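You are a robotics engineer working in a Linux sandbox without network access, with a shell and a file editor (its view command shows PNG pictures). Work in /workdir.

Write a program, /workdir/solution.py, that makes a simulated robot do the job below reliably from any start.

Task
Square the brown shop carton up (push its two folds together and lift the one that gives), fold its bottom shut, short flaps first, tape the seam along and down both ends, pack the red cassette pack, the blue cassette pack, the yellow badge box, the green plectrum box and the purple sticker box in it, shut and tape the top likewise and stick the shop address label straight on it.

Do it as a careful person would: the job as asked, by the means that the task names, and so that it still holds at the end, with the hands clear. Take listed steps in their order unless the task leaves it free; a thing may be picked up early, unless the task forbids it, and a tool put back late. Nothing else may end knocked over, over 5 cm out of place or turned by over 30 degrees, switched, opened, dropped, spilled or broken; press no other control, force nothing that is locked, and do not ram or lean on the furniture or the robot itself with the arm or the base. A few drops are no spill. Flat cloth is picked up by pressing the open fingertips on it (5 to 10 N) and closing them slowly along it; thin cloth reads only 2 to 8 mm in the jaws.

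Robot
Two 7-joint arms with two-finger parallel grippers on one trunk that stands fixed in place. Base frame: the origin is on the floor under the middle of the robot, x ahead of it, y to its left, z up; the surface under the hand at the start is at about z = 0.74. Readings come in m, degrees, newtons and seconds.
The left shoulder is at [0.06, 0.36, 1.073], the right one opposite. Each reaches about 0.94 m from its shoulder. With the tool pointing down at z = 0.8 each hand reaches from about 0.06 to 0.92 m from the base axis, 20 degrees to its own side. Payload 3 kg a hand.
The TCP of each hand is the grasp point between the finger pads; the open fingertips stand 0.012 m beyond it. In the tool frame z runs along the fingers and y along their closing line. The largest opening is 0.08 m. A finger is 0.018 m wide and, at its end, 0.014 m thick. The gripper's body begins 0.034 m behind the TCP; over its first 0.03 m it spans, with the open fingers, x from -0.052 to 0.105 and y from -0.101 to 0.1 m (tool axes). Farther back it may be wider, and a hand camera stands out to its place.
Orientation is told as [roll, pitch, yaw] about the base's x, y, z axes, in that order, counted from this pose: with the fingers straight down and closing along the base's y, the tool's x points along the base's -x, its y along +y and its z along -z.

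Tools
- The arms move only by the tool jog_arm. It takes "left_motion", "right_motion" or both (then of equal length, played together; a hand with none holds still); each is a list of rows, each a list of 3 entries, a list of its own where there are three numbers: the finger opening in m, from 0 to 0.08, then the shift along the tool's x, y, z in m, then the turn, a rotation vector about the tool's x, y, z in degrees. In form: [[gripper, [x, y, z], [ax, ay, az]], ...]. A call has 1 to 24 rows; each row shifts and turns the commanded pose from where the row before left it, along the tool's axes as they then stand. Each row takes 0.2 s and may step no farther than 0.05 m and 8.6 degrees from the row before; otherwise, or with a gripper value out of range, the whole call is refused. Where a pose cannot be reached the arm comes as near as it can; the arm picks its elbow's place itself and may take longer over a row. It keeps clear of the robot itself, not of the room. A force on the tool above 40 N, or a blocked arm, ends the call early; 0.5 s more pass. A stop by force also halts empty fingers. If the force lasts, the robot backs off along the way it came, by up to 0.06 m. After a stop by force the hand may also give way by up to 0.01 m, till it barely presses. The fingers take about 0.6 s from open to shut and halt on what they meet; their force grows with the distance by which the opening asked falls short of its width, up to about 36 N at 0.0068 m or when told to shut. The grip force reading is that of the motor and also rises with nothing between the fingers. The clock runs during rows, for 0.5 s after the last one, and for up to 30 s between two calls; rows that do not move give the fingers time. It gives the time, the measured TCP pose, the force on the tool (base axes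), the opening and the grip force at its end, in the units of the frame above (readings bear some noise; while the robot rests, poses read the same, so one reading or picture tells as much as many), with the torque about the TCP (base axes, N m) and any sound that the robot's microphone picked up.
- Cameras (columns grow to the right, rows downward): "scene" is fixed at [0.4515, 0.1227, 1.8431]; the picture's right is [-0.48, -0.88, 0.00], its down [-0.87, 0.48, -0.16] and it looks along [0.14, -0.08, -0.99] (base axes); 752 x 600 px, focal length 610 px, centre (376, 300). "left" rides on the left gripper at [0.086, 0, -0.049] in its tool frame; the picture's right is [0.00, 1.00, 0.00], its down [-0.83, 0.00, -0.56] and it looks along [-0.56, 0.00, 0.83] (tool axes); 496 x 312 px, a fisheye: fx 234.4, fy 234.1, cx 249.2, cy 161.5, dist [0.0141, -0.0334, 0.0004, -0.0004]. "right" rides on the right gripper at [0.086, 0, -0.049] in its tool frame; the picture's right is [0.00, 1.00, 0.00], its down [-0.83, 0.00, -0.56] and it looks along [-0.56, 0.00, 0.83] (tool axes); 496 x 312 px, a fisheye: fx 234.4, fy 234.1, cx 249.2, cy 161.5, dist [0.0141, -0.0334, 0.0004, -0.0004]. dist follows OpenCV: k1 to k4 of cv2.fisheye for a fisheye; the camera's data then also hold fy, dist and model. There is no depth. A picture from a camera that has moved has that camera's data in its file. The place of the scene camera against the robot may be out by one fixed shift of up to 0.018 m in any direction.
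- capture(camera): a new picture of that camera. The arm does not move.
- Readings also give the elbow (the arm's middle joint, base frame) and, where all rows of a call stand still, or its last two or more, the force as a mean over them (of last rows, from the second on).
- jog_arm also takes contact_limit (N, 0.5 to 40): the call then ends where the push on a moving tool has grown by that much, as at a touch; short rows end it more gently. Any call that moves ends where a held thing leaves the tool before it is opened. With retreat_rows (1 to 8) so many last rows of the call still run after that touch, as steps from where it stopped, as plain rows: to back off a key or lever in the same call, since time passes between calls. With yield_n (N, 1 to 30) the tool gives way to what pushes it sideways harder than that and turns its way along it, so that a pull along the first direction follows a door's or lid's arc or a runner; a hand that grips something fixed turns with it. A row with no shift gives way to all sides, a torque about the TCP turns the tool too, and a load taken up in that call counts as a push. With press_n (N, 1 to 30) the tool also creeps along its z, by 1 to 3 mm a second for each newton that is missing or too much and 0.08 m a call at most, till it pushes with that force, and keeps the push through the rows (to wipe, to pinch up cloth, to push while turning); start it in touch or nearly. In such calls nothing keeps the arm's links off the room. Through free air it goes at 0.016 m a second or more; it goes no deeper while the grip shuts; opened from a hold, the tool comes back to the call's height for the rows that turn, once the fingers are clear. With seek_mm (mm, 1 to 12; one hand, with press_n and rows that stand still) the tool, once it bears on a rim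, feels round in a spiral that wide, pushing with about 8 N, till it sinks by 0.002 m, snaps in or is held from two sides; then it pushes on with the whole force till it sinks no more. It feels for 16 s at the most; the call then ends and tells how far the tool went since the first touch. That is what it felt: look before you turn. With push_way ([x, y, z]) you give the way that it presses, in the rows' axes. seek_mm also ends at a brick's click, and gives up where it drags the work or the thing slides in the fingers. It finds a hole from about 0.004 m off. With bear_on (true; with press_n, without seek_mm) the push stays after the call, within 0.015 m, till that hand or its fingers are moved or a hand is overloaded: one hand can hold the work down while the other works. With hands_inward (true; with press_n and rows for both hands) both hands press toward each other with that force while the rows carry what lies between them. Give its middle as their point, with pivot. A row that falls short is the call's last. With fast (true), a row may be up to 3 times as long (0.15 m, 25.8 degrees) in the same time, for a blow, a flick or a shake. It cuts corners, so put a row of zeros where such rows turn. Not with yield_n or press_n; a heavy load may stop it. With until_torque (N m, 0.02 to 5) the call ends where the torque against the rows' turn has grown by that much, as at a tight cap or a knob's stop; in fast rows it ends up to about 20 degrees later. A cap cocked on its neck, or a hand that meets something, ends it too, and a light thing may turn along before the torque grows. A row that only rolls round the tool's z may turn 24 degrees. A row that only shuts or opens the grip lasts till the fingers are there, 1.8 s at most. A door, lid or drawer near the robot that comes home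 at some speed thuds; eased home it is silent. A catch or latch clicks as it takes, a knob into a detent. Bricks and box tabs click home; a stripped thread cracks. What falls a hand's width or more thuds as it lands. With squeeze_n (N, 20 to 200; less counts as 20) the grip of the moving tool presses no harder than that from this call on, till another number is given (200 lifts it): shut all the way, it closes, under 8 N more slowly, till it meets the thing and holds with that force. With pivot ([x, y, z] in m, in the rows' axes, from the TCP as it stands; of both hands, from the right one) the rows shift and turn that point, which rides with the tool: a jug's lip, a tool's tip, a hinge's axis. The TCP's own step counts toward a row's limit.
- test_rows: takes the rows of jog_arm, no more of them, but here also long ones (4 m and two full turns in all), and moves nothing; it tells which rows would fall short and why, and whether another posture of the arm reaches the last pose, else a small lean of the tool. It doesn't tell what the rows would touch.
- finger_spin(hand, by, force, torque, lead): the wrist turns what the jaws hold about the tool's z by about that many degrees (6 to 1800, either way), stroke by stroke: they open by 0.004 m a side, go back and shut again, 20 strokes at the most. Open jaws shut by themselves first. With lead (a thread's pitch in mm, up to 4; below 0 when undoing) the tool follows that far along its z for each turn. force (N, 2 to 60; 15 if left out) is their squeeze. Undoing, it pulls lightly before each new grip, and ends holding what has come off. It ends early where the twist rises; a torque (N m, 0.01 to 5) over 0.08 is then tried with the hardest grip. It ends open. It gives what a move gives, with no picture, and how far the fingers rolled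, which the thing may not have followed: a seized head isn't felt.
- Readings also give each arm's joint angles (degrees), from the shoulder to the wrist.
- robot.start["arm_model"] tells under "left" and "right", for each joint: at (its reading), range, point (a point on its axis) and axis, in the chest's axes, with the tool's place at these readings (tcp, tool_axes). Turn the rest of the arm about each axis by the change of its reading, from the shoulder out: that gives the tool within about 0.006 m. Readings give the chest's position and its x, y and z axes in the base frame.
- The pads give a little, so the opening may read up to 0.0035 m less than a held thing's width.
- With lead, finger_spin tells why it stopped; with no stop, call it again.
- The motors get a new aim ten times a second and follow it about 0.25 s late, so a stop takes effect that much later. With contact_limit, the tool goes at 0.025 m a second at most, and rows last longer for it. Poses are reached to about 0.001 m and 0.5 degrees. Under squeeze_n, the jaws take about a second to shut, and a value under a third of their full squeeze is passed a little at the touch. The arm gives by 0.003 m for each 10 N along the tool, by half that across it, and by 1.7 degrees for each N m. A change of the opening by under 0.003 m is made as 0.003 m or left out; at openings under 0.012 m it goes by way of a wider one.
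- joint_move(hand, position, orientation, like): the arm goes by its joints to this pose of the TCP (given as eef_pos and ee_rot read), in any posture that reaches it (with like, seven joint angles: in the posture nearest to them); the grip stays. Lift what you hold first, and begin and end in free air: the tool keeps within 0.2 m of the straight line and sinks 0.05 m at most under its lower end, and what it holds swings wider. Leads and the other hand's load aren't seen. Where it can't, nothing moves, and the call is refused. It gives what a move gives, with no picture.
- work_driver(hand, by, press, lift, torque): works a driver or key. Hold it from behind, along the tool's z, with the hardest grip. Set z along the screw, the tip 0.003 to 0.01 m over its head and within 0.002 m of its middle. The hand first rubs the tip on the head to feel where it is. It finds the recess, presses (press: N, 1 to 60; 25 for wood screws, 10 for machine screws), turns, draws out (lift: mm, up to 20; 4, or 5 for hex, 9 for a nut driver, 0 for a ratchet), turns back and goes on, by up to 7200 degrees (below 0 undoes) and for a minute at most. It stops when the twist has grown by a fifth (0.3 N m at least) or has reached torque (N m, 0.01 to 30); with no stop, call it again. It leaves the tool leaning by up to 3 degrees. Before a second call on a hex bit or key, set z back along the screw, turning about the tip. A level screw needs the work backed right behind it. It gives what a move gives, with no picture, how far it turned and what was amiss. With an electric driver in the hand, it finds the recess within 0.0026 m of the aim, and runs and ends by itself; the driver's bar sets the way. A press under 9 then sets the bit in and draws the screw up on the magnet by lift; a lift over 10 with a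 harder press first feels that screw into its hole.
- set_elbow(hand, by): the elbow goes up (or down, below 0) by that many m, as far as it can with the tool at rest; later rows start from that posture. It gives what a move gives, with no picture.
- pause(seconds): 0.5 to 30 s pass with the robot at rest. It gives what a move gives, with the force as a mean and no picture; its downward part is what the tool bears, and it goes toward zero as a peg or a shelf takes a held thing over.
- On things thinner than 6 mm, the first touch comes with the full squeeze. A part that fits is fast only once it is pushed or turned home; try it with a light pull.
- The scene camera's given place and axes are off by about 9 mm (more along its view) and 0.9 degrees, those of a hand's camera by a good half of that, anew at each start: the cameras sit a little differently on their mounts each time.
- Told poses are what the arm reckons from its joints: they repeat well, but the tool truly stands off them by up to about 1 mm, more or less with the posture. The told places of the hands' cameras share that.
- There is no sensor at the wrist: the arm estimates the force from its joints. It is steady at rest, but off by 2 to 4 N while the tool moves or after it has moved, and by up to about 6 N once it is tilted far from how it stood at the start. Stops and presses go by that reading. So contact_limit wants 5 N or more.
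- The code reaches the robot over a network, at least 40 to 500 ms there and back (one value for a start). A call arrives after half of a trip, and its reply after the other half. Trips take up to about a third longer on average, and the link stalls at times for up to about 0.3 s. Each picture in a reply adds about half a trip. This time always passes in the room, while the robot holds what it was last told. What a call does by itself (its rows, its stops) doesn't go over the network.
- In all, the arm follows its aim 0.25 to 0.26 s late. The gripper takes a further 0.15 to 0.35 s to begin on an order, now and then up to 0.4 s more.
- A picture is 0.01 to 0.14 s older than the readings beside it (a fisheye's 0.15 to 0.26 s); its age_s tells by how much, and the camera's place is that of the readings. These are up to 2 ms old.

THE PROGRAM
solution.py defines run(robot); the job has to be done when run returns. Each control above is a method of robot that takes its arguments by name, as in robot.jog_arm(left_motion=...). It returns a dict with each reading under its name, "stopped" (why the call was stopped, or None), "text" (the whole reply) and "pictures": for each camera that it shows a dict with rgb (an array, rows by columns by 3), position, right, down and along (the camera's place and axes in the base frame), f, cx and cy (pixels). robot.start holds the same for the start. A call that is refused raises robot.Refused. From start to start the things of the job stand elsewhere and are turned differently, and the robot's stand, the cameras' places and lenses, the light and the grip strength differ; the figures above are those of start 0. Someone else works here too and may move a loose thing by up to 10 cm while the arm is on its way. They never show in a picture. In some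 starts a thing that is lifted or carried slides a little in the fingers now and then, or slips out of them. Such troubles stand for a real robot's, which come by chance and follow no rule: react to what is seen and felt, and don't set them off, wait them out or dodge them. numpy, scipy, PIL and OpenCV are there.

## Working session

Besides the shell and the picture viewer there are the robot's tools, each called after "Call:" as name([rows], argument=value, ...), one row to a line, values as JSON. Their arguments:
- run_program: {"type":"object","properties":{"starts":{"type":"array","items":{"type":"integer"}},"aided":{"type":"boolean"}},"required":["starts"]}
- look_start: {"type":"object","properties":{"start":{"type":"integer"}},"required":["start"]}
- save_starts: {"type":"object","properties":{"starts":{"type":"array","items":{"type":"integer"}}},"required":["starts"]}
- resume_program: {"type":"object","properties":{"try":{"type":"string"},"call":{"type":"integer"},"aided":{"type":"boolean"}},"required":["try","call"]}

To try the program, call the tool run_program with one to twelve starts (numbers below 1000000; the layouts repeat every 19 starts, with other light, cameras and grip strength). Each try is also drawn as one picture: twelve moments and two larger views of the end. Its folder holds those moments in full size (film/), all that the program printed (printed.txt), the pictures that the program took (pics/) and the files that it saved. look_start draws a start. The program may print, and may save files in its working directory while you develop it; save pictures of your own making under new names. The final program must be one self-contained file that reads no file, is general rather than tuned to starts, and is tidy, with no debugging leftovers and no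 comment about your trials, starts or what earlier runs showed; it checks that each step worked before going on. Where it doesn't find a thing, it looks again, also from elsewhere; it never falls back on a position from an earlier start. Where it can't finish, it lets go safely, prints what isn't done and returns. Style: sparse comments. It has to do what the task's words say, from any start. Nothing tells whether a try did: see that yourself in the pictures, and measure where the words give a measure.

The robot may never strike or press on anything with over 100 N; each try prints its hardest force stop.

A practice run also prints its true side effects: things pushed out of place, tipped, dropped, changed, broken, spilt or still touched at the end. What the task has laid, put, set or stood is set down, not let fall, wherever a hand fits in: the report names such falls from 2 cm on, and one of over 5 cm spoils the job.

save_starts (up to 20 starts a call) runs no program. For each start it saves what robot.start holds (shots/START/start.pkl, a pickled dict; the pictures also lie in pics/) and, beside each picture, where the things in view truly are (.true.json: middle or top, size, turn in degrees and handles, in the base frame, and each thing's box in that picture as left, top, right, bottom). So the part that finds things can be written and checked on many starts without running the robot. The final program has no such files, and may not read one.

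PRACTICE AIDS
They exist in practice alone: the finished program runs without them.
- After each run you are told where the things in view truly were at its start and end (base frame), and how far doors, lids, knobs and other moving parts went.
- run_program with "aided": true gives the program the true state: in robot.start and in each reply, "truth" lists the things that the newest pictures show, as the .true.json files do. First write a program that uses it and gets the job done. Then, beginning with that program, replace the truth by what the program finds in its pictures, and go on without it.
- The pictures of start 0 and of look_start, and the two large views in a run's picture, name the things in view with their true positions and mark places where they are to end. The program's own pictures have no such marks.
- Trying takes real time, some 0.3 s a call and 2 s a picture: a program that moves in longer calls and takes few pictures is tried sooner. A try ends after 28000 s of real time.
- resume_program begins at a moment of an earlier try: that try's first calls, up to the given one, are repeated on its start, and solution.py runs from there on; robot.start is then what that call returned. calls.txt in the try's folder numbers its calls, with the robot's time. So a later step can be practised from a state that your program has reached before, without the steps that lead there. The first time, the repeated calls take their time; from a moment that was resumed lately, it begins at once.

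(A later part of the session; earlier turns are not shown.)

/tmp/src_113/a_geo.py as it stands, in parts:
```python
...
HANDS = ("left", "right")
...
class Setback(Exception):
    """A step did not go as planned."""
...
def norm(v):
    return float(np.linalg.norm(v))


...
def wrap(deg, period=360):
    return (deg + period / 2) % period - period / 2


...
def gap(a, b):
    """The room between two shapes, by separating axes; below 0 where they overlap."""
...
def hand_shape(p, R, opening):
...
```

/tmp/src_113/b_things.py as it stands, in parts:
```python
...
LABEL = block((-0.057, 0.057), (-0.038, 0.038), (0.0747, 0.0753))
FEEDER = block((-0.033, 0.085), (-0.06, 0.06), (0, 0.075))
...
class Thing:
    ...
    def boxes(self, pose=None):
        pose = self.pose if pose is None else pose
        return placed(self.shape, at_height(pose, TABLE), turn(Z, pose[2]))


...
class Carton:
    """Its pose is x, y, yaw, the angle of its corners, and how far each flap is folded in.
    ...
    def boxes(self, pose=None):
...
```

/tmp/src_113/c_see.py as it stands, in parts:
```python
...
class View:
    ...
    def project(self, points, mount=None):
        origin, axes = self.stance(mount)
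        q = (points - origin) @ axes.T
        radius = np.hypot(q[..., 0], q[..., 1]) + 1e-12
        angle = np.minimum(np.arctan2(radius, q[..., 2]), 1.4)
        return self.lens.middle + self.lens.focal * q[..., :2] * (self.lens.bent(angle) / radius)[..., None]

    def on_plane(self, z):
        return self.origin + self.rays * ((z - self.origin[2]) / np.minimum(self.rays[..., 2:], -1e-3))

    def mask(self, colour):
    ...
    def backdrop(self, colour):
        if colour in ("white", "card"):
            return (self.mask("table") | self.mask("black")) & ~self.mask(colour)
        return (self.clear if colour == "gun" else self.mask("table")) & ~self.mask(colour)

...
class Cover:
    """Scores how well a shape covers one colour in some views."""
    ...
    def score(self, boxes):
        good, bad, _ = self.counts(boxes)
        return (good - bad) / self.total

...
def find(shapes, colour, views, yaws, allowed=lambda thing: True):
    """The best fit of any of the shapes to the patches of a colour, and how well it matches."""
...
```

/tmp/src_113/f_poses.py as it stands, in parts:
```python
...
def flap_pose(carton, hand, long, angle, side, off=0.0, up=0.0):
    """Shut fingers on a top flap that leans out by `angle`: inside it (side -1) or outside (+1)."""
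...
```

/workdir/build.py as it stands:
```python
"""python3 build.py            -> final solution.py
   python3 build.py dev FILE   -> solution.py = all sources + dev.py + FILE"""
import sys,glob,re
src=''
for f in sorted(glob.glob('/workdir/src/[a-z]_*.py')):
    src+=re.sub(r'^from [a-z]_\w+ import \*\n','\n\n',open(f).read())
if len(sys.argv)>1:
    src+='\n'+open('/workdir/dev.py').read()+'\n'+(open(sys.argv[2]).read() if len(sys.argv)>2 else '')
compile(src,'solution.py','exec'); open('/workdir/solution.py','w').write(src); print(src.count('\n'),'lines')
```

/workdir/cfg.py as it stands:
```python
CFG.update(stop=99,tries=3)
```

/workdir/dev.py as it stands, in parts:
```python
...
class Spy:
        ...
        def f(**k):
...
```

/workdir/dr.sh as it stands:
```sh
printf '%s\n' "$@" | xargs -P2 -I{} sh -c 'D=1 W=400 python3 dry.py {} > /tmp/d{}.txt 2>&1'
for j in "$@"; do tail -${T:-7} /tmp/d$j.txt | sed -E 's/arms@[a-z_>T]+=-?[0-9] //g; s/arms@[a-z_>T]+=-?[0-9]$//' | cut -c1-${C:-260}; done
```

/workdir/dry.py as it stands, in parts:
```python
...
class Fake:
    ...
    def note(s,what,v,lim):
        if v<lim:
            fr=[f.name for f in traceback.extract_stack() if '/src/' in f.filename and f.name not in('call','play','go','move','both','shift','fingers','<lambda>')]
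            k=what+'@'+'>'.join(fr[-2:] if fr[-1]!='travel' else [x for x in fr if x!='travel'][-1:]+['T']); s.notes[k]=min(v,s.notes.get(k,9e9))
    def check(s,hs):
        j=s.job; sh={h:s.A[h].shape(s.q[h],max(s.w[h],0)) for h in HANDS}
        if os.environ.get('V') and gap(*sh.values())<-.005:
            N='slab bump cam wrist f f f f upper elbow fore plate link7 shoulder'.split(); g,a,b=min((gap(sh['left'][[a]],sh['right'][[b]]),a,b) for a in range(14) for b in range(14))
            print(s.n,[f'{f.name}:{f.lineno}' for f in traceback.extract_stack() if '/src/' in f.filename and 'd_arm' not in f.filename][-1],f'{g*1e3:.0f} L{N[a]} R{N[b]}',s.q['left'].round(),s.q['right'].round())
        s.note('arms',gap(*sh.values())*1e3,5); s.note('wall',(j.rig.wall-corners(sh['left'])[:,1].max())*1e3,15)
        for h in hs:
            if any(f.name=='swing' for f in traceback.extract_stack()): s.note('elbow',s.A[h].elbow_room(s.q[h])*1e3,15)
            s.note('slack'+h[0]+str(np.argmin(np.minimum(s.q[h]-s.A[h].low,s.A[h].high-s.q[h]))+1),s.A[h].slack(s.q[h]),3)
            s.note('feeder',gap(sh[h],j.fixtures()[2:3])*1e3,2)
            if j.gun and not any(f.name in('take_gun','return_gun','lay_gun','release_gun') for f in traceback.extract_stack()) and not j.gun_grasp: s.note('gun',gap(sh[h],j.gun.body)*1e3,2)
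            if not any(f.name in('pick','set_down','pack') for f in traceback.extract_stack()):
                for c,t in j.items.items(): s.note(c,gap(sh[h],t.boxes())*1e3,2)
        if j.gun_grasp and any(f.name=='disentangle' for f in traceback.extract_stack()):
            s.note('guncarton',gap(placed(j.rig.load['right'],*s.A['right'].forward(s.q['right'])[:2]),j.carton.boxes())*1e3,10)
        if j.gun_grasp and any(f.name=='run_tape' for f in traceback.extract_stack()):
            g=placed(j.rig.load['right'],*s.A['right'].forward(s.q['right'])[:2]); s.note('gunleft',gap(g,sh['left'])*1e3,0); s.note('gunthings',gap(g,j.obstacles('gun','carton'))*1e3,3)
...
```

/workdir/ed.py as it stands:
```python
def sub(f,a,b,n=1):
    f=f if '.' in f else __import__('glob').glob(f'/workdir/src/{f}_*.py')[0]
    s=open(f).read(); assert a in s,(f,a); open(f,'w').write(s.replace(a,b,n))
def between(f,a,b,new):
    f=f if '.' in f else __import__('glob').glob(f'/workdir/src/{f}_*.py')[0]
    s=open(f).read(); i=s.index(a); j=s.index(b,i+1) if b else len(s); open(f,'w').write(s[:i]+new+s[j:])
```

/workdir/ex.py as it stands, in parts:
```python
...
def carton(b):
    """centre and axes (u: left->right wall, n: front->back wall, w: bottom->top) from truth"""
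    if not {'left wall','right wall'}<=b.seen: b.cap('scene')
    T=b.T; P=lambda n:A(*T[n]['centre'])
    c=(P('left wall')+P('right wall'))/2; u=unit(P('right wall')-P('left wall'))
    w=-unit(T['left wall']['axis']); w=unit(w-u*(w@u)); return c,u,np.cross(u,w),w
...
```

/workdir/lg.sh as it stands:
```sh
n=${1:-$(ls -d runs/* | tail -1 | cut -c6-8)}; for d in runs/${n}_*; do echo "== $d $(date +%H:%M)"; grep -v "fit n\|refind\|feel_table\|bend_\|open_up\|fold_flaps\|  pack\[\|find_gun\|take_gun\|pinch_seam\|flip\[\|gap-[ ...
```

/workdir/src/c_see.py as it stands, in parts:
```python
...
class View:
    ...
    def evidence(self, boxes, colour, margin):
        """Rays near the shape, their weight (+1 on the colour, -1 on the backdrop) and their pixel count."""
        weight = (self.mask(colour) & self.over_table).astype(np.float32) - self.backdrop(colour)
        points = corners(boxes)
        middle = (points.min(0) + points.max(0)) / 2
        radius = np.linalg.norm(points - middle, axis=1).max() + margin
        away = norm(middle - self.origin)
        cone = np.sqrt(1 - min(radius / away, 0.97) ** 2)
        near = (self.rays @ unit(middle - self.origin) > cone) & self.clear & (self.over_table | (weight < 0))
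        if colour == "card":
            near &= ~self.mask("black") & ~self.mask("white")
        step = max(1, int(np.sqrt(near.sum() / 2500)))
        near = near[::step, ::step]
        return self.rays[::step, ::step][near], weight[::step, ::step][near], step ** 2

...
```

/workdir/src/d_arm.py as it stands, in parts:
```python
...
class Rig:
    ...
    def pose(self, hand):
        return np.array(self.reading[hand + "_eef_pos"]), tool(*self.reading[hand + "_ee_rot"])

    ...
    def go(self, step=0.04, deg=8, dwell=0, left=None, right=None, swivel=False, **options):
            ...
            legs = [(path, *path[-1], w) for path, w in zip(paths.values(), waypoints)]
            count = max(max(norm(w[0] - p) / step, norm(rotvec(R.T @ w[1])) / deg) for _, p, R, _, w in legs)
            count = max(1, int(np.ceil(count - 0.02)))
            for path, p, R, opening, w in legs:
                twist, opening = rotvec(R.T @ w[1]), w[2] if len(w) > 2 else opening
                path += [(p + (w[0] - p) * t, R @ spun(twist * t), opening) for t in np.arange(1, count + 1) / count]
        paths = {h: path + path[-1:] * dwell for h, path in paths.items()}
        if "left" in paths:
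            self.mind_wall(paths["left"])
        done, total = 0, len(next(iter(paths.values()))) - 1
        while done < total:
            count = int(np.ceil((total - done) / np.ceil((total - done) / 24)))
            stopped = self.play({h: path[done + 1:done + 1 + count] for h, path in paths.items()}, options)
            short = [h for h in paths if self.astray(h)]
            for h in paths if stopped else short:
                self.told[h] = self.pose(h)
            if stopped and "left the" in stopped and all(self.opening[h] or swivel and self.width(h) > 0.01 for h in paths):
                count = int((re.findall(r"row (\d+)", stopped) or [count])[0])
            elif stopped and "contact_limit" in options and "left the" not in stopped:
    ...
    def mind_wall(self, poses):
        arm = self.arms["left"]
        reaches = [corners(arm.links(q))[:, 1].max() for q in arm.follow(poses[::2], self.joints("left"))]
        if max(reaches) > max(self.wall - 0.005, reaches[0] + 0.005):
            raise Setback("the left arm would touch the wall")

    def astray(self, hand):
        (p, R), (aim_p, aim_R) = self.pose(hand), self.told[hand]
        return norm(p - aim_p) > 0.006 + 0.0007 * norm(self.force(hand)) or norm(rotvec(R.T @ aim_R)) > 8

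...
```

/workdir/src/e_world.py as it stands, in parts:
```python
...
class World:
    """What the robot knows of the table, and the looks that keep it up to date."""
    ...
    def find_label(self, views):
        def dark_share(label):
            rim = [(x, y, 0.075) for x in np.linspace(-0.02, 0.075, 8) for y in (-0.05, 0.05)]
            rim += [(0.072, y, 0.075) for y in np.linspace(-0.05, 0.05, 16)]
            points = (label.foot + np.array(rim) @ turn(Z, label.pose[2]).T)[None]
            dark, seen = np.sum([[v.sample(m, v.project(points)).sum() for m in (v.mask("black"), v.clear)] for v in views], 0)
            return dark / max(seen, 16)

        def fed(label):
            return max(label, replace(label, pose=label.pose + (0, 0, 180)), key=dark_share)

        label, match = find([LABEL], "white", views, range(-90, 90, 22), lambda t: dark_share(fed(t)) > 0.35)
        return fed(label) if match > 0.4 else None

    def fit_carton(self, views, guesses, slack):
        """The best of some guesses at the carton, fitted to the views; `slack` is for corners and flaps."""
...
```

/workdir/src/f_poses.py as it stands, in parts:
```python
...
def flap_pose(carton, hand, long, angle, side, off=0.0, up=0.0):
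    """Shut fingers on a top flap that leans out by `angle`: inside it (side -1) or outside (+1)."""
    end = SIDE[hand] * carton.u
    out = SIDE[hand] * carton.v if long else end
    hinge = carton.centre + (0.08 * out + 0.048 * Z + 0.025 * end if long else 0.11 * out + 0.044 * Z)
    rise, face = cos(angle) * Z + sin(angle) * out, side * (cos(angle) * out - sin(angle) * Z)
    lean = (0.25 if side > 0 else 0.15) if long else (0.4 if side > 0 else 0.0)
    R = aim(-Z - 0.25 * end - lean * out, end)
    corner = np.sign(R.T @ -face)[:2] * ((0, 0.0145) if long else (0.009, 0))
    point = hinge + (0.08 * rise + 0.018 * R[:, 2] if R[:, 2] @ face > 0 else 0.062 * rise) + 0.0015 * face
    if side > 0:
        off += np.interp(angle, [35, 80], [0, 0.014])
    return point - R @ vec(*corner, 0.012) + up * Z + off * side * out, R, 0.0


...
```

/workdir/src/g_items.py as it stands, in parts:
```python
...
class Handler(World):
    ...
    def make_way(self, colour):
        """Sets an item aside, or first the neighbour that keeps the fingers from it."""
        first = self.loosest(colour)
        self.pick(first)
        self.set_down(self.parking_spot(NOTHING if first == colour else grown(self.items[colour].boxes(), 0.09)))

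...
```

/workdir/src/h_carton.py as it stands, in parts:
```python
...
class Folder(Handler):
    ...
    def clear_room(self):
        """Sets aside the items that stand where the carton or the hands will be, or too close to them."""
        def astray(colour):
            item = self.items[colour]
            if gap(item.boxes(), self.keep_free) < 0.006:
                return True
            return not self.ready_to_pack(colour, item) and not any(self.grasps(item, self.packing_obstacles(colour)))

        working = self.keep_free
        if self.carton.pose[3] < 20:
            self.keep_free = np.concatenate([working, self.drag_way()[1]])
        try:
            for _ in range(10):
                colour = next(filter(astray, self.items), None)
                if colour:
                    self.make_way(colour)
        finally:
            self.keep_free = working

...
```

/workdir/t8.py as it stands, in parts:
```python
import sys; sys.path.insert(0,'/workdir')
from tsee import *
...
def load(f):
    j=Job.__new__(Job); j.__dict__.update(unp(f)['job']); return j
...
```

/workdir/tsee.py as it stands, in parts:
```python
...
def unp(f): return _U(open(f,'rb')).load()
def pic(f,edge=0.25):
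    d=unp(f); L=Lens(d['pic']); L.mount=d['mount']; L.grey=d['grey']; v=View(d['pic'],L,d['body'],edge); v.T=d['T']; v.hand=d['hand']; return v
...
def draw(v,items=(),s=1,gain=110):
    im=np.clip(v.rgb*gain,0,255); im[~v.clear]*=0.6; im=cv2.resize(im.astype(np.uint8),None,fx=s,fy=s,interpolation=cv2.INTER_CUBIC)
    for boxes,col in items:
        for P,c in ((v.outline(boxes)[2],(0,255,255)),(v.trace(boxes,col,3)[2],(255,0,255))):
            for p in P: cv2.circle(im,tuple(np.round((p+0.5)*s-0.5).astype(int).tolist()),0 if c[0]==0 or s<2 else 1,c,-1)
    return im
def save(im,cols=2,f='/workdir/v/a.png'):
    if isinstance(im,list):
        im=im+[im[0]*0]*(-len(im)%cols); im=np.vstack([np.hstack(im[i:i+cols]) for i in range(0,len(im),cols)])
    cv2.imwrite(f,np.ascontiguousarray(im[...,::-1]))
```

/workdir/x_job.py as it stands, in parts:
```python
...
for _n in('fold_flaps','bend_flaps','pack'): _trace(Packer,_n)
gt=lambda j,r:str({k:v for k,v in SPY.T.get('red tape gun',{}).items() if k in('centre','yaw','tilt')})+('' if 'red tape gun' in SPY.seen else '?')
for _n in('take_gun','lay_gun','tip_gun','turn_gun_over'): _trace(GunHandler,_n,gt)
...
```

```bash
cd /workdir; cat > /tmp/e.py <<'EOF'
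import sys; sys.path.insert(0,'/workdir')
from ed import *
sub('c','''        weight = (self.mask(colour) & self.over_table).astype(np.float32) - self.backdrop(colour)
''','''        # The floor has the carton's colour, so that counts only before the table or the wall.
        telling = self.over_table | (colour == "card") & (self.on_plane(0)[..., 1] > 0.8)
        weight = (self.mask(colour) & telling).astype(np.float32) - self.backdrop(colour)
''')
sub('c','self.clear & (self.over_table | (weight < 0))','self.clear & (telling | (weight < 0))')
EOF
cat > t13.py <<'EOF'
from t8 import *
import re
from multiprocessing import Pool
def cases():
    for d in sys.argv[1:]:
      for d in sorted(glob.glob(f'runs/{d}*')):
        L=open(d+'/log.txt').read(); edge=float((re.findall(r'edge ([\d.]+)',L) or [0.25])[0]); last=None
        for m in re.finditer(r'fit n(\d+) m([\d.]+) r([02]) (\S+) (\S+) (\S+) w(\d+) (.*?) \| err \S+ (\d+) b (.*) t (.*)',L):
            n=int(m[1]); tr=[float(x.strip('?')) for x in (m[10]+' '+m[11]).split()]
            if all(os.path.exists(f'{d}/p{k:04d}.pkl') for k in (n-1,n)) and abs(unp(f'{d}/p{n:04d}.pkl')['pic']['right'][2])<.1:
                yield d,n,edge,int(m[3]),[float(m[i]) for i in (4,5,6,9)],tr
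def one(a):
    d,n,edge,roll,p,tr=a; vs=[pic(f'{d}/p{k:04d}.pkl',edge) for k in (n-1,n)]; w=World.__new__(World); o=''; up=slice(4,8) if roll==2 else slice(8,12)
    sealed=roll==0; slack=np.r_[2,[25 if roll==2 else 0]*4,[2 if roll==2 else 25]*4]; T=np.r_[p,tr]; E=[]
    for guess in (T[up],[89,89,42,42] if T[up][2]<20 else [0,0,0,0]):
        c=Carton(T.copy(),roll,sealed); c.pose[up]=guess; c.pose[:3]+=(.004,-.004,1.5)
        try: m=w.fit_carton(vs,[c],slack); e=w.carton.pose[up]-T[up]; o+=f' | m{m:.2f} {e.round().astype(int)} {norm(w.carton.pose[:2]-T[:2])*1e3:.0f}mm'
        except Setback: o+=' | fail'
    return f'{d[5:]} {n} r{roll} {T[up].astype(int)}'+o
if __name__=='__main__':
    for r in Pool(2).imap(one,list(cases())): print(r)
EOF
export OMP_NUM_THREADS=1 OPENBLAS_NUM_THREADS=1; time python3 t13.py 113 114 101_start2 > /tmp/old.txt; python3 /tmp/e.py; python3 t13.py 113 114 101_start2 > /tmp/new.txt; paste /tmp/old.txt <(cut -d'|' -f2- /tmp/new.txt) | tr -s ' ' | sed 's/_start/s/'
```

```text
113s15 175 r2 [0 0 0 0] | m0.98 [ 0 -5 0 -1] 0mm | m0.98 [ 0 -7 0 -1] 0mm	 m0.98 [ 0 -8 0 0] 0mm | m0.98 [ 0 -4 0 -1] 0mm
113s15 218 r2 [89 89 49 50] | m0.99 [ 9 -5 -1 -2] 0mm | m0.99 [ 11 -13 -1 -2] 0mm	 m0.99 [ 9 -5 -1 -2] 0mm | m0.99 [ 11 -13 -1 -2] 0mm
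113s15 287 r2 [90 90 90 90] | m0.99 [ 0 0 -1 -7] 0mm | m0.98 [-6 0 -1 -7] 0mm	 m0.99 [ 0 0 -1 -7] 0mm | m0.98 [-6 0 -1 -7] 0mm
113s15 345 r0 [-66 -66 -58 -58] | m0.98 [1 0 1 1] 0mm | m0.99 [1 0 1 1] 0mm	 m0.98 [1 0 1 1] 0mm | m0.99 [1 0 1 1] 0mm
113s15 495 r0 [-66 -66 -58 -58] | m0.95 [1 0 1 1] 0mm | m0.96 [1 0 1 1] 0mm	 m0.95 [1 0 1 1] 0mm | m0.96 [1 0 1 1] 0mm
113s15 516 r0 [-18 -21 -7 -6] | m0.98 [ 1 1 -1 0] 0mm | m0.98 [ 1 18 -1 0] 1mm	 m0.98 [ 1 1 -1 0] 0mm | m0.98 [ 1 18 -1 0] 1mm
113s15 557 r0 [88 88 41 40] | m0.98 [41 34 0 0] 0mm | m0.98 [42 -5 0 0] 0mm	 m0.98 [41 34 0 0] 0mm | m0.98 [42 -5 0 0] 0mm
113s15 620 r0 [90 90 90 90] | m0.97 [ 0 -16 1 -12] 0mm | m0.96 [ 0 -14 1 -18] 0mm	 m0.97 [ 0 -16 1 -12] 0mm | m0.96 [ 0 -14 1 -18] 0mm
113s15 638 r0 [90 90 90 90] | m0.97 [ -5 -10 0 0] 1mm | m0.98 [ -5 -19 22 0] 1mm	 m0.97 [ -5 -10 0 0] 1mm | m0.98 [ -5 -19 22 0] 1mm
113s15 691 r0 [90 90 90 90] | m0.97 [-16 -12 0 4] 0mm | m0.97 [-15 -10 0 1] 0mm	 m0.97 [-16 -12 0 4] 0mm | m0.97 [-15 -10 0 1] 0mm
113s17 149 r2 [0 0 0 0] | m0.99 [ 0 -4 0 44] 0mm | m0.99 [ 0 -6 0 42] 0mm	 m0.99 [ 0 -1 0 -1] 0mm | m0.99 [ 0 -1 0 -1] 0mm
113s17 192 r2 [89 89 49 49] | m0.99 [ 9 -9 0 0] 0mm | m0.97 [-15 -10 0 31] 0mm	 m0.99 [-4 -9 0 0] 0mm | m0.98 [-12 -10 0 0] 0mm
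113s17 256 r2 [90 90 90 90] | m0.96 [ 0 -10 -37 1] 1mm | m0.96 [ 0 -6 -36 1] 1mm	 m0.96 [ -5 -10 -34 1] 1mm | m0.96 [ 0 -11 -34 1] 2mm
114s13 149 r2 [0 0 0 0] | m0.99 [-4 -6 -1 40] 1mm | m1.00 [-4 -6 -1 43] 1mm	 m0.99 [-3 -3 -1 0] 0mm | m0.99 [-3 -3 -1 0] 0mm
114s13 168 r2 [0 0 0 0] | m0.99 [-4 -7 -1 43] 1mm | m0.99 [-3 -7 -1 51] 1mm	 m0.99 [-4 -2 -1 0] 0mm | m0.99 [-3 -3 -1 0] 1mm
114s13 173 r2 [0 0 0 0] | m0.99 [-3 -7 -1 43] 1mm | m0.99 [-3 -7 -1 40] 1mm	 m0.99 [-3 -1 -1 0] 1mm | m0.99 [-2 -1 -1 0] 1mm
114s13 192 r2 [0 0 0 0] | m0.99 [-3 -8 -1 43] 0mm | m0.99 [-3 -8 -1 51] 0mm	 m0.99 [-3 -4 -1 -1] 1mm | m0.99 [-3 -4 -1 -1] 1mm
114s13 197 r2 [0 0 0 0] | m0.99 [-3 -2 -1 -1] 1mm | m0.99 [-4 -8 -1 54] 0mm	 m0.99 [-3 -2 -1 -1] 1mm | m0.99 [-3 -2 -1 -1] 1mm
114s7 207 r2 [0 0 0 0] | m0.99 [-1 0 0 -1] 0mm | m0.99 [-1 0 0 -1] 0mm	 m0.99 [-1 -5 0 -1] 0mm | m0.99 [-1 0 0 -1] 0mm
114s7 250 r2 [89 89 49 50] | m0.99 [-7 -4 0 -1] 0mm | m0.99 [ -6 -19 0 -1] 0mm	 m0.99 [-7 -4 0 -1] 0mm | m0.99 [ -6 -19 0 -1] 0mm
114s7 317 r2 [90 90 90 90] | m0.98 [-8 0 -1 0] 0mm | m0.98 [ 0 -8 -1 1] 0mm	 m0.98 [-8 0 -1 0] 0mm | m0.98 [ 0 -8 -1 1] 0mm
114s7 375 r0 [-66 -67 -58 -59] | m0.98 [1 1 1 2] 0mm | m0.97 [ 1 99 1 1] 0mm	 m0.98 [1 1 1 1] 0mm | m0.97 [ 1 99 1 1] 0mm
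114s7 532 r0 [-66 -67 -58 -52] | m0.97 [1 0 1 0] 0mm | m0.95 [1 0 1 0] 0mm	 m0.96 [1 0 1 0] 0mm | m0.95 [1 0 1 0] 0mm
114s7 553 r0 [-17 -21 -7 -6] | m0.98 [-1 1 0 0] 0mm | m0.98 [-1 1 0 0] 0mm	 m0.98 [-1 1 0 0] 0mm | m0.98 [-1 1 0 0] 0mm
114s7 594 r0 [88 88 41 40] | m0.98 [33 27 -1 0] 0mm | m0.98 [33 -4 -1 0] 0mm	 m0.98 [33 27 -1 0] 0mm | m0.98 [33 -4 -1 0] 0mm
114s7 660 r0 [90 90 90 90] | m0.99 [ 0 -6 0 0] 1mm | m0.99 [-6 0 0 0] 1mm	 m0.99 [ 0 -6 0 0] 1mm | m0.99 [-6 0 0 0] 1mm
114s7 676 r0 [90 90 90 90] | m0.98 [-1 0 2 0] 0mm | m0.98 [ 0 -15 2 0] 0mm	 m0.98 [-1 0 2 0] 0mm | m0.98 [ 0 -15 2 0] 0mm
114s7 726 r0 [90 90 90 90] | m0.97 [-12 -24 24 0] 0mm | m0.97 [ 0 -12 1 1] 0mm	 m0.97 [-12 -24 24 0] 0mm | m0.97 [ 0 -12 1 1] 0mm
real	0m5.937s
user	0m10.772s
sys	0m0.267s
```

```bash
cd /workdir; cat > /tmp/e.py <<'EOF'
import sys; sys.path.insert(0,'/workdir')
from ed import *
sub('f','''    hinge = carton.centre + (0.08 * out + 0.048 * Z + 0.025 * end if long else 0.11 * out + 0.044 * Z)
''','''    stagger = np.interp(angle, [-35, -5], [0.05, 0.025]) * end
    hinge = carton.centre + (0.08 * out + 0.048 * Z + stagger if long else 0.11 * out + 0.044 * Z)
''')
sub('d','''            self.mind_wall(paths["left"])
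''','''            self.mind_wall(paths["left"])
        self.mind_hands(paths)
''')
sub('d','''    def astray(self, hand):
''','''    def mind_hands(self, paths):
        ways = [paths.get(h) or itertools.repeat((*self.told[h], self.opening[h])) for h in HANDS]
        rooms = [gap(hand_shape(*a), hand_shape(*b)) if norm(a[0] - b[0]) < 0.3 else 1 for a, b in zip(*ways)]
        if min(rooms) < min(0.002, rooms[0] - 0.002):
            raise Setback("the hands would touch each other")

    def astray(self, hand):
''')
sub('dry.py',"s.note('arms',gap(*sh.values())*1e3,5);","s.note('arms',gap(*sh.values())*1e3,5); s.note('hands',gap(sh['left'][:8],sh['right'][:8])*1e3,20);")
EOF
python3 /tmp/e.py; cat > /tmp/v.py <<'EOF'
import sys; sys.path.insert(0,'/workdir')
from t8 import *
c=Carton(np.r_[0.5,-0.05,-90,90,np.zeros(8)],2)
for long,side,As in ((1,-1,(-60,-46,-35,-25,-15,-5,0,20)),(1,1,(-13,0,30,80)),(0,-1,(-60,-40,-20,0,60)),(0,1,(-2,30))):
    print(long,side,[(a,round(1e3*gap(*[hand_shape(*flap_pose(c,h,long,a,side,off=.008*(side<0))) for h in HANDS]))) for a in As])
EOF
python3 /tmp/v.py; C=900 T=1 ./dr.sh 17 1 | tr ' ' '\n' | grep "hands\|!!\|Setback\|^[0-9]*s"
```

```text
1 -1 [(-60, 18), (-46, 18), (-35, 18), (-25, 28), (-15, 13), (-5, -3), (0, 7), (20, 33)]
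1 1 [(-13, 46), (0, 33), (30, 88), (80, 191)]
0 -1 [(-60, -32), (-40, -1), (-20, 46), (0, 99), (60, 213)]
0 1 [(-2, 175), (30, 230)]
s0.143
17s
hands@spread_flaps>bend_flaps=7
s0.143
15s
hands@spread_flaps>bend_flaps=7
```

```bash
cd /workdir; cat > /tmp/e.py <<'EOF'
import sys; sys.path.insert(0,'/workdir')
from ed import *
sub('h','''                if colour:
                    self.make_way(colour)
''','''                if not colour:
                    break
                self.make_way(colour)
''')
EOF
python3 /tmp/e.py; C=400 T=1 ./dr.sh 13 0; python3 build.py dev x_job.py
```

```text
13 [  0.53  -0.06 -90.  ] s0.143 n594 34s arms@finish_strip>guide=-12 guncarton@run_tape>disentangle=-3
0 [  0.485  -0.04  -90.   ] s0.07 n597 15s guncarton@run_tape>disentangle=-3
2832 lines
```

Call:
run_program(starts=[13,0], aided=true)

```text
start 13: the program ran to its end; ended at 1236 s after 657 calls; force stops 0; side effects: none; picture: runs/115_start13/film.png
truly, at the start (base frame, m): brown shop carton middle [0.598, -0.051, 0.742], turned -81.0 degrees; red cassette pack middle [0.615, 0.167, 0.775], turned 114.0 degrees; brown shop carton inside top [0.556, -0.057, 0.823], turned -81.0 degrees; blue cassette pack middle [0.587, 0.389, 0.775], turned 82.0 degrees; yellow badge box middle [0.82, 0.008, 0.757], turned 50.0 degrees; green plectrum box middle [0.774, 0.293, 0.753], turned 145.0 degrees; purple sticker box middle [0.897, -0.288, 0.755], turned 70.0 degrees; shop address label middle [0.838, 0.134, 0.815], turned -91.0 degrees; brown shop carton back wall middle [0.622, -0.209, 0.751], turned to 178.0 degrees (shut 90.0, open 0.0); brown shop carton right wall middle [0.627, -0.239, 0.745], turned to 2.0 degrees (shut 90.0, open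 0.0); brown shop carton back bottom flap middle [0.534, -0.222, 0.751], turned to 0.0 degrees (shut 90.0, open 0.0); brown shop carton right bottom flap middle [0.543, -0.252, 0.745], turned to -0.0 degrees (shut 90.0, open 0.0); brown shop carton back top flap middle [0.71, -0.195, 0.751], turned to 0.0 degrees (shut 90.0, open 0.0); brown shop carton right top flap middle [0.71, -0.226, 0.745], turned to -0.0 degrees (shut 90.0, open 0.0); brown shop carton front bottom flap middle [0.51, -0.064, 0.742], turned to 0.0 degrees (shut 90.0, open 0.0); brown shop carton left wall middle [0.593, -0.021, 0.748], turned to 2.0 degrees (shut 90.0, open 0.0)
truly, at the end (base frame, m): brown shop carton middle [0.606, -0.139, 0.79], turned -89.0 degrees; shop address label middle [0.838, 0.134, 0.815], turned -91.0 degrees; brown shop carton right top flap middle [0.524, -0.214, 0.834], turned to 90.0 degrees (shut 90.0, open 0.0); brown shop carton left top flap middle [0.524, -0.072, 0.834], turned to 90.0 degrees (shut 90.0, open 0.0); brown shop carton right wall middle [0.525, -0.255, 0.79], turned to 88.0 degrees (shut 90.0, open 0.0); brown shop carton left wall middle [0.523, -0.031, 0.79], turned to 88.0 degrees (shut 90.0, open 0.0); brown shop carton back top flap middle [0.483, -0.146, 0.838], turned to 90.3 degrees (shut 90.0, open 0.0); brown shop carton front top flap middle [0.565, -0.14, 0.838], turned to 90.3 degrees (shut 90.0, open 0.0); red tape gun middle [0.627, -0.547, 0.769], turned 8.0 degrees; brown shop carton back wall middle [0.442, -0.146, 0.79], turned to 92.0 degrees (shut 90.0, open 0.0); label feeder middle [0.864, 0.133, 0.777], turned -91.0 degrees
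truly, parts that move: brown shop carton back wall turns from 90 (shut) to 0 (open) degrees: 178 at the start, 45 to 178 on the way, 92 at the end; brown shop carton right wall turns from 90 (shut) to 0 (open) degrees: 2 at the start, 2 to 135 on the way, 88 at the end; brown shop carton back bottom flap turns from 90 (shut) to 0 (open) degrees: 0 at the start, 0 to 90.3 on the way, 90 at the end; brown shop carton right bottom flap turns from 90 (shut) to 0 (open) degrees: -0 at the start, -0 to 93.5 on the way, 89.7 at the end; brown shop carton back top flap turns from 90 (shut) to 0 (open) degrees: 0 at the start, -110.8 to 90.3 on the way, 90.3 at the end; brown shop carton right top flap turns from 90 (shut) to 0 (open) degrees: -0 at the start, -125 to 92.4 on the way, 90 at the end; brown shop carton front bottom flap turns from 90 (shut) to 0 (open) degrees: 0 at the start, 0 to 90.3 on the way, 90 at the end; brown shop carton left wall turns from 90 (shut) to 0 (open) degrees: 2 at the start, 2 to 135 on the way, 88 at the end

start 0: the program ran to its end; ended at 36 s after 20 calls; force stops 0; side effects: shop gun is still touched; picture: runs/115_start0/film.png
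truly, at the start (base frame, m): brown shop carton middle [0.499, -0.032, 0.742], turned -88.0 degrees; red cassette pack middle [0.398, 0.144, 0.775], turned -45.0 degrees; brown shop carton inside top [0.457, -0.034, 0.823], turned -88.0 degrees; blue cassette pack middle [0.475, 0.343, 0.775], turned -153.0 degrees; yellow badge box middle [0.514, 0.213, 0.757], turned 144.0 degrees; green plectrum box middle [0.733, 0.286, 0.753], turned -67.0 degrees; purple sticker box middle [0.772, 0.025, 0.755], turned -160.0 degrees; shop address label middle [0.761, 0.152, 0.815], turned -95.0 degrees; brown shop carton back top flap middle [0.594, -0.188, 0.751], turned to 0.0 degrees (shut 90.0, open 0.0); brown shop carton back wall middle [0.506, -0.192, 0.751], turned to 178.0 degrees (shut 90.0, open 0.0); brown shop carton front top flap middle [0.588, -0.029, 0.742], turned to 0.0 degrees (shut 90.0, open 0.0); brown shop carton left top flap middle [0.583, 0.001, 0.748], turned to 0.0 degrees (shut 90.0, open 0.0); brown shop carton left wall middle [0.498, -0.002, 0.748], turned to 2.0 degrees (shut 90.0, open 0.0); brown shop carton back bottom flap middle [0.417, -0.196, 0.751], turned to 0.0 degrees (shut 90.0, open 0.0); brown shop carton front bottom flap middle [0.41, -0.036, 0.742], turned to 0.0 degrees (shut 90.0, open 0.0); brown shop carton left bottom flap middle [0.413, -0.006, 0.748], turned to 0.0 degrees (shut 90.0, open 0.0)
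truly, at the end (base frame, m): red cassette pack middle [0.398, 0.144, 0.775], turned -45.0 degrees; brown shop carton inside top [0.457, -0.034, 0.823], turned -88.0 degrees; blue cassette pack middle [0.475, 0.343, 0.775], turned -153.0 degrees; yellow badge box middle [0.514, 0.213, 0.757], turned 144.0 degrees; green plectrum box middle [0.733, 0.286, 0.753], turned -67.0 degrees; purple sticker box middle [0.772, 0.025, 0.755], turned -160.0 degrees; shop address label middle [0.761, 0.152, 0.815], turned -95.0 degrees; red tape gun middle [0.537, -0.369, 0.79], turned 12.0 degrees; brown shop carton right wall middle [0.507, -0.222, 0.745], turned to 2.0 degrees (shut 90.0, open 0.0); brown shop carton right bottom flap middle [0.422, -0.225, 0.745], turned to -0.0 degrees (shut 90.0, open 0.0); brown shop carton back wall middle [0.506, -0.192, 0.751], turned to 178.0 degrees (shut 90.0, open 0.0); brown shop carton back bottom flap middle [0.417, -0.196, 0.751], turned to 0.0 degrees (shut 90.0, open 0.0); brown shop carton back top flap middle [0.594, -0.188, 0.751], turned to 0.0 degrees (shut 90.0, open 0.0); brown shop carton left wall middle [0.498, -0.002, 0.748], turned to 2.0 degrees (shut 90.0, open 0.0); brown shop carton left top flap middle [0.583, 0.001, 0.748], turned to 0.0 degrees (shut 90.0, open 0.0); brown shop carton left bottom flap middle [0.413, -0.006, 0.748], turned to 0.0 degrees (shut 90.0, open 0.0)
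truly, parts that move: brown shop carton back top flap turns from 90 (shut) to 0 (open) degrees: 0 at the start, 0 to 0 on the way, 0 at the end; brown shop carton back wall turns from 90 (shut) to 0 (open) degrees: 178 at the start, 178 to 178 on the way, 178 at the end; brown shop carton front top flap turns from 90 (shut) to 0 (open) degrees: 0 at the start, 0 to 0 on the way, 0 at the end; brown shop carton left top flap turns from 90 (shut) to 0 (open) degrees: 0 at the start, 0 to 0 on the way, 0 at the end; brown shop carton left wall turns from 90 (shut) to 0 (open) degrees: 2 at the start, 2 to 2 on the way, 2 at the end; brown shop carton back bottom flap turns from 90 (shut) to 0 (open) degrees: 0 at the start, 0 to 0 on the way, 0 at the end; brown shop carton front bottom flap turns from 90 (shut) to 0 (open) degrees: 0 at the start, 0 to 0 on the way, 0 at the end; brown shop carton left bottom flap turns from 90 (shut) to 0 (open) degrees: 0 at the start, 0 to 0 on the way, 0 at the end
```

```bash
cd /workdir; ./lg.sh 115 260
```

```text
== runs/115_start0 21:21

[0] n0 t0
[1] n10 t15 | plan n10 [ 0.485 -0.04 -90. ] slide 0.07 edge 0.324 wall 0.69 | !! n20 TypeError(<lambda>() takes 2 positional arguments but 3 were given) <lambda>:2642>move_gun_aside:2144>g:2764
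== runs/115_start13 21:21

[0] n0 t0
[1] n10 t11 | plan n10 [ 0.53 -0.06 -90. ] slide 0.143 edge 0.416 wall 0.62 | pick[red] n23 left 180 0 0 0.29 w0.0510
[2] n55 t89
[3] n107 t192
[4] n130 t231 | STOP 155 row 4 (right hand): the held thing left the tool; the commanded pose is now the measured one | .155 gap135 y0.49 L 488 30 950 F2,4,6 q-0,13,22,138,99,62,83 R 489 -149 951 F-2,-1,5 q15,9,-11,143,88,76,82 
[5] n187 t340 | bear_on[5.5, 10] n212 0.0000 F[-0.4 -0.6 9. ] [rip, rip, rip, rip] | bear_on[4.5, 8.5] n223 0.0000 F[0.1 6.5 0.5] [rip, rip, rip, rip, rip, rip] | meet_left_end n223 w22.1 h41 | run_tape n231 [snap] | lay_gun n245 {centre: [0.627, -0.547, 0.769], yaw: 8.0, tilt: 0} | taped n253 True
[6] n254 t476
[7] n287 t534
[8] n312 t591 | pick[red] n323 left 180 0 0 0.29 w0.0510
[9] n335 t630 | STOP 339 row 4 (left hand): changed by | pick[blue] n350 left 180 0 0 0.29 w0.0510
[10] n368 t691 | pick[yellow] n377 left 180 18 9 0.29 w0.0479 | pick[yellow] n393 left 0 0 0 0.29 w0.0449
[11] n407 t757 | pick[green] n416 left 0 0 0 0.29 w0.0388
[12] n429 t792 | pick[purple] n440 right 90 0 -20 0.29 w0.0588 | pick[purple] n459 right 0 0 0 0.29 w0.0428
[13] n476 t871
[14] n548 t1016 | bear_on[5.5, 10] n574 0.0010 F[ 2. -0.9 7. ] [rip, rip, rip, rip] | bear_on[4.5, 8.5] n587 -0.0027 F[ 1.3 4.8 -0.4] [rip, rip, rip, rip, rip, rip] | meet_left_end n587 w22.1 h41 | run_tape n593 [snap, rip, snap] | lay_gun n607 {centre: [0.627, -0.547, 0.769], yaw: 8.0, tilt: 0} | taped n615 True
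[15] n616 t1156 | plan_label n616 0.08 left -1 [-94. -76. 113. 106. 126. 19. 37.] | plan_label n631 0.0 left -1 [-94. -76. 113. 106. 126. 19. 37.] | !! n640 Setback(no hand gets at the label) stick_label:2630>g:2764>take_label:2573>face_label:2558>g:2764>plan_label:2541 | !! n652 Setback(no hand gets at the label) stick_label:2630>g:2764>take_label:2573>face_label:2558>g:2764>plan_label:2541 | !! n657 Setback(no hand gets at the label) stick_label:2630>g:2764>take_label:2573>face_label:2558>g:2764>plan_label:2541
```

```bash
cd /workdir; sed -i 's/^gt=lambda j,r:/gt=lambda j,r,*a:/' x_job.py; sed -n '/^\[15\]/,$p' runs/115_start13/log.txt | cut -c1-200; sed -n '/^\[9\]/,/^\[10\]/p' runs/115_start13/log.txt | cut -c1-200;  grep -E "^(33[5-9]|34[0-4]|63[1-9]|640) " runs/115_start13/all.txt | cut -c1-170; cat > /tmp/v.py <<'EOF'
import sys; sys.path.insert(0,'/workdir')
from t8 import *
fs=sorted(glob.glob('runs/115_start13/p06[34]*.pkl')); print(fs)
j=load('runs/115_start13/s15.pkl'); print(j.label.pose)
vs=[pic(f,.416) for f in fs]
ims=[]
for v in vs[-4:]:
    l=j.find_label([v]); print(l and l.pose)
    ims.append(draw(v,[((l or j.label).boxes(),'white')],1.3))
save(ims)
EOF
python3 /tmp/v.py
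```

```text
[15] stick the label on n616 t1156 cpu37
  plan_label n616 0.08 left -1 [-94. -76. 113. 106. 126.  19.  37.]
  fit n631 m0.97 r0 0.523 -0.142 -89.3 w88 90 90 90 90 90 90 90 90 | err 1,1,0,-0.2 88 b 90 90 90? 90? t 90 90 90 90
  plan_label n631 0.0 left -1 [-94. -76. 113. 106. 126.  19.  37.]
  find_label n640 shop:-2,1,0
  !! n640 Setback('no hand gets at the label') stick_label:2630>g:2764>take_label:2573>face_label:2558>g:2764>plan_label:2541
  fit n652 m0.97 r0 0.523 -0.142 -89.4 w88 90 90 90 90 90 81 90 90 | err 1,1,0,-0.1 88 b 90 90 90? 90? t 90 90 90 90
  !! n652 Setback('no hand gets at the label') stick_label:2630>g:2764>take_label:2573>face_label:2558>g:2764>plan_label:2541
  fit n657 m0.98 r0 0.523 -0.142 -89.4 w88 90 90 90 90 90 81 90 90 | err 1,1,0,-0.1 88 b 90 90 90? 90? t 90 90 90 90
  !! n657 Setback('no hand gets at the label') stick_label:2630>g:2764>take_label:2573>face_label:2558>g:2764>plan_label:2541
[9] pack the blue cassette pack n335 t630 cpu21
  refind['blue'] n337 blue:-1,3,-1 [ 0.586  0.392 81.209]
   STOP 339 stopped in row 4 (left hand): the force on the tool changed by as much as was asked; the commanded pose now lies on the 
  refind['blue'] n341 blue:-1,2,0 [ 0.537  0.359 81.295]
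  refind['blue'] n344 blue:-2,3,-0 [ 0.536  0.36  80.561]
  pick['blue'] n350 left 180 0 0 0.29 w0.0510
  fit n354 m0.99 r0 0.526 -0.055 -87.2 w88 90 90 90 90 -62 -63 -57 -58 | err 2,0,0,0.1 88 b 90 90? 90? 90 t -66 -66 -58 -58
  pack['blue'] n367 
[10] pack the yellow badge box n368 t691 cpu21
335 t630 pause L 530,-106,1027 r-0,0,3 F3,0,1 w79.9 g0 q28,23,20,95,-8,63,53 R 380,-420,1120 r-0,-0,0 F-2,0,-2 w79.9 g0 q2,-44,-10,150,-7,73,-4  pause:878
336 t632 joint L 589,391,890 r-0,0,80 F1,0,2 w79.9 g0 q-4,13,1,132,-0,35,77  pack:2042>pick:1506>reach_for:1483
338 t635 jog_a L 586,392,850 r0,0,81 F0,2,3 w67.0 g0 q-4,18,0,132,-0,30,78  pack:2042>pick:1506>reach_for:1492
339 t637 jog_a L 586,392,822 r0,0,81 F2,2,2 w67.0 g0 q-4,22,0,132,-0,27,78  pack:2042>pick:1506>reach_for:1493
340 t639 jog_a L 584,392,890 r-0,0,82 F1,0,0 w67.0 g0 q-3,12,-0,132,0,35,78  pack:2042>pick:1506>reach_for:1496
342 t642 jog_a L 584,392,890 r-0,0,82 F1,0,0 w79.9 g0 q-3,12,-0,132,0,35,78  042>pick:1506>reach_for:1483>fingers:958
343 t643 joint L 537,359,890 r-0,0,82 F2,1,2 w79.9 g0 q-1,6,1,142,-0,32,82  pack:2042>pick:1506>reach_for:1483
632 t1192 joint R 489,-381,1052 r7,-12,63 F0,0,-0 w79.9 g0 q6,-18,-12,141,11,60,-75  ake_label:2573>face_label:2563>home:1101
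633 t1194 joint R 436,-397,1092 r7,-3,32 F-1,-0,-1 w79.9 g0 q4,-31,-12,145,2,67,-39  ake_label:2573>face_label:2563>home:1101
634 t1196 joint R 380,-420,1120 r-0,-0,0 F-0,-1,0 w79.9 g0 q2,-44,-10,150,-8,73,-4  ake_label:2573>face_label:2563>home:1101
635 t1198 jog_a L 517,88,1000 r0,-17,-87 F3,1,2 w40.1 g0 q6,-1,22,133,22,41,-76  e_label:2573>face_label:2564>fingers:958
636 t1200 joint L 568,48,1245 r-12,-47,-26 F1,2,0 w40.1 g0 q-30,-26,54,124,59,34,-40  bel:2630>take_label:2573>face_label:2564
637 t1202 joint L 620,-9,1210 r-52,-38,40 F-0,1,2 w40.1 g0 q-62,-51,84,115,94,26,-3  bel:2630>take_label:2573>face_label:2564
638 t1204 joint L 716,136,877 r-52,0,89 F1,3,1 w40.1 g0 q-96,-74,115,105,127,16,34  bel:2630>take_label:2573>face_label:2564
639 t1205 pause L 716,136,878 r-52,-0,89 F1,1,1 w40.1 g0 q-96,-73,115,105,126,16,34 R 380,-420,1120 r-0,-0,0 F-1,0,-1 w79.9 g0 q2,-44,-10,150,-8,73,-4  ake_label:2573>fac
['runs/115_start13/p0630.pkl', 'runs/115_start13/p0631.pkl', 'runs/115_start13/p0640.pkl']
[ 0.837  0.134 -0.947]
None
None
[  0.836   0.135 179.246]
```

View /workdir/v/a.png

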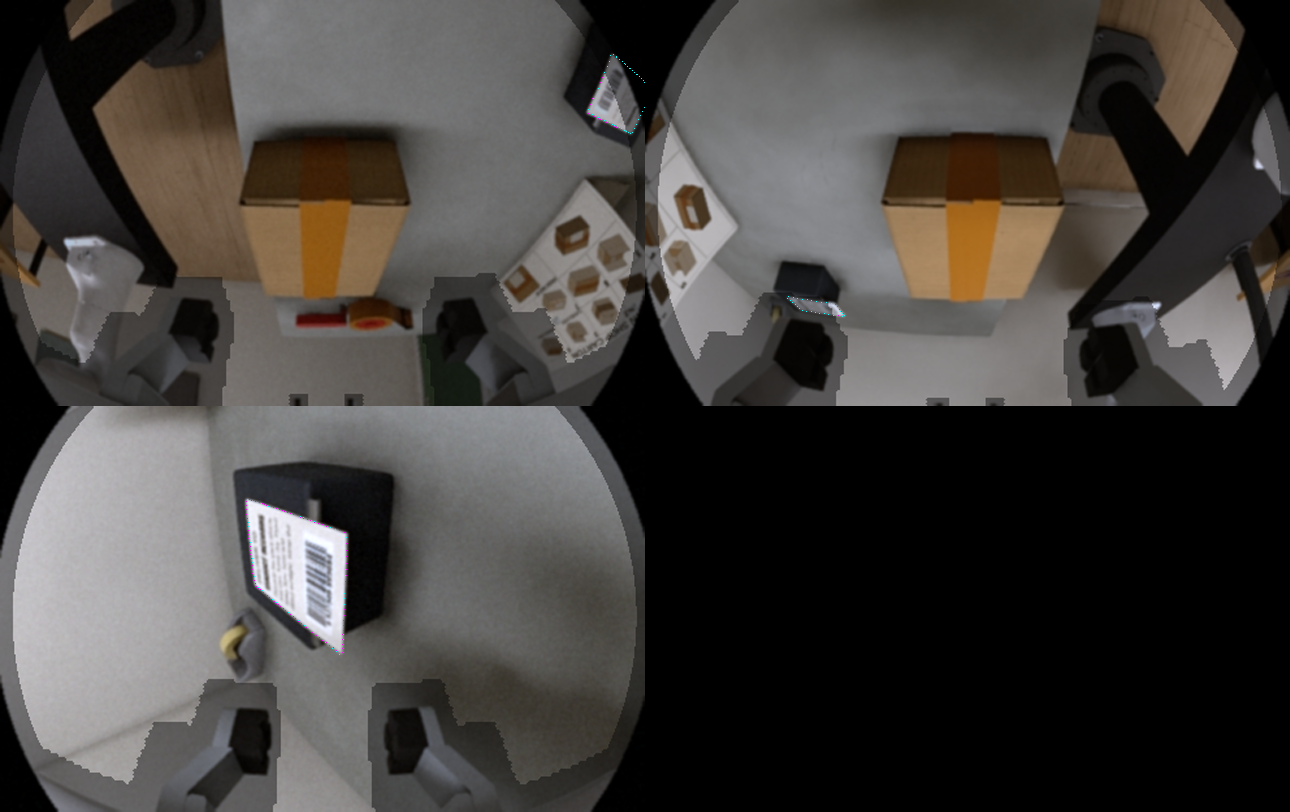

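```bash
cd /workdir; cat > t14.py <<'EOF'
from t8 import *
import re
from multiprocessing import Pool
def one(f):
    d=unp(f); t=d['T'].get('shop address label'); fd=d['T'].get('label feeder')
    if not t or not fd or abs(t['centre'][2]-.815)>.002 or not np.abs(d['mount']).sum(): return
    L=open(os.path.dirname(f)+'/log.txt').read(); edge=float((re.findall(r'edge ([\d.]+)',L) or [0.25])[0])
    v=pic(f,edge); px=v.project(np.array(t['centre']))
    if not(20<px[0]<476 and 15<px[1]<300 and v.clear[int(px[1]),int(px[0])]) or norm(v.origin-t['centre'])>.5: return
    w=World.__new__(World); r=w.find_label([v])
    return f[5:8]+f[-9:-4],r and (round(norm((r.foot-t['centre'])[:2])*1e3),round(abs(wrap(r.pose[2]-t['yaw']-90)))),round(norm(v.origin-t['centre']),2)
if __name__=='__main__':
    fs=sorted(f for a in sys.argv[1:] for f in glob.glob(f'runs/{a}*/p0*.pkl'))
    R=[r for r in Pool(2).imap(one,fs) if r]
    print(len(R),'none',sum(r[1] is None for r in R),'flipped',[r for r in R if r[1] and r[1][1]>90],'off',[r for r in R if r[1] and (r[1][0]>10 or 8<r[1][1]<=90)])
    print('near',[r for r in R if r[2]<.25])
EOF
export OMP_NUM_THREADS=1 OPENBLAS_NUM_THREADS=1; python3 t14.py 101 112 113 114 115 099; cat > /tmp/e.py <<'EOF'
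import sys; sys.path.insert(0,'/workdir')
from ed import *
between('e','''        def fed(label):''','''        label, match = find([LABEL]''','''        def fed(label):
            cover = Cover(views, label.boxes(), "black", 0.1)
            ways = label, replace(label, pose=label.pose + (0, 0, 180))
            return max(ways, key=lambda way: cover.score(replace(way, shape=FEEDER).boxes()))

''')
EOF
python3 /tmp/e.py;  python3 t14.py 101 112 113 114 115 099
```

```text
48 none 6 flipped [('101p0038', (4, 180), 0.41), ('101p0016', (2, 180), 0.28), ('112p0486', (2, 180), 0.26), ('112p0519', (3, 180), 0.26), ('113p0344', (2, 180), 0.3), ('113p0418', (3, 180), 0.24), ('113p0494', (2, 180), 0.29), ('114p0031', (239, 132), 0.28), ('114p0058', (2, 180), 0.24), ('115p0385', (2, 180), 0.22), ('115p0387', (2, 180), 0.23), ('115p0640', (3, 180), 0.21)] off [('113p0067', (21, 89), 0.22), ('113p0443', (25, 37), 0.23), ('114p0031', (239, 132), 0.28), ('114p0506', (26, 90), 0.26), ('115p0317', (28, 89), 0.36)]
near [('101p0035', (3, 0), 0.18), ('112p0452', (3, 0), 0.23), ('112p0815', (2, 0), 0.21), ('112p0061', (2, 0), 0.24), ('113p0052', None, 0.22), ('113p0067', (21, 89), 0.22), ('113p0418', (3, 180), 0.24), ('113p0443', (25, 37), 0.23), ('114p0058', (2, 180), 0.24), ('114p0684', (2, 0), 0.21), ('115p0385', (2, 180), 0.22), ('115p0387', (2, 180), 0.23), ('115p0640', (3, 180), 0.21)]
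48 none 6 flipped [('113p0344', (2, 180), 0.3), ('113p0418', (3, 180), 0.24), ('113p0494', (2, 180), 0.29), ('114p0031', (239, 132), 0.28)] off [('113p0067', (21, 89), 0.22), ('113p0443', (25, 37), 0.23), ('114p0031', (239, 132), 0.28), ('114p0506', (26, 90), 0.26), ('115p0317', (28, 89), 0.36)]
near [('101p0035', (3, 0), 0.18), ('112p0452', (3, 0), 0.23), ('112p0815', (2, 0), 0.21), ('112p0061', (2, 0), 0.24), ('113p0052', None, 0.22), ('113p0067', (21, 89), 0.22), ('113p0418', (3, 180), 0.24), ('113p0443', (25, 37), 0.23), ('114p0058', (2, 0), 0.24), ('114p0684', (2, 0), 0.21), ('115p0385', (2, 0), 0.22), ('115p0387', (2, 0), 0.23), ('115p0640', (3, 0), 0.21)]
```

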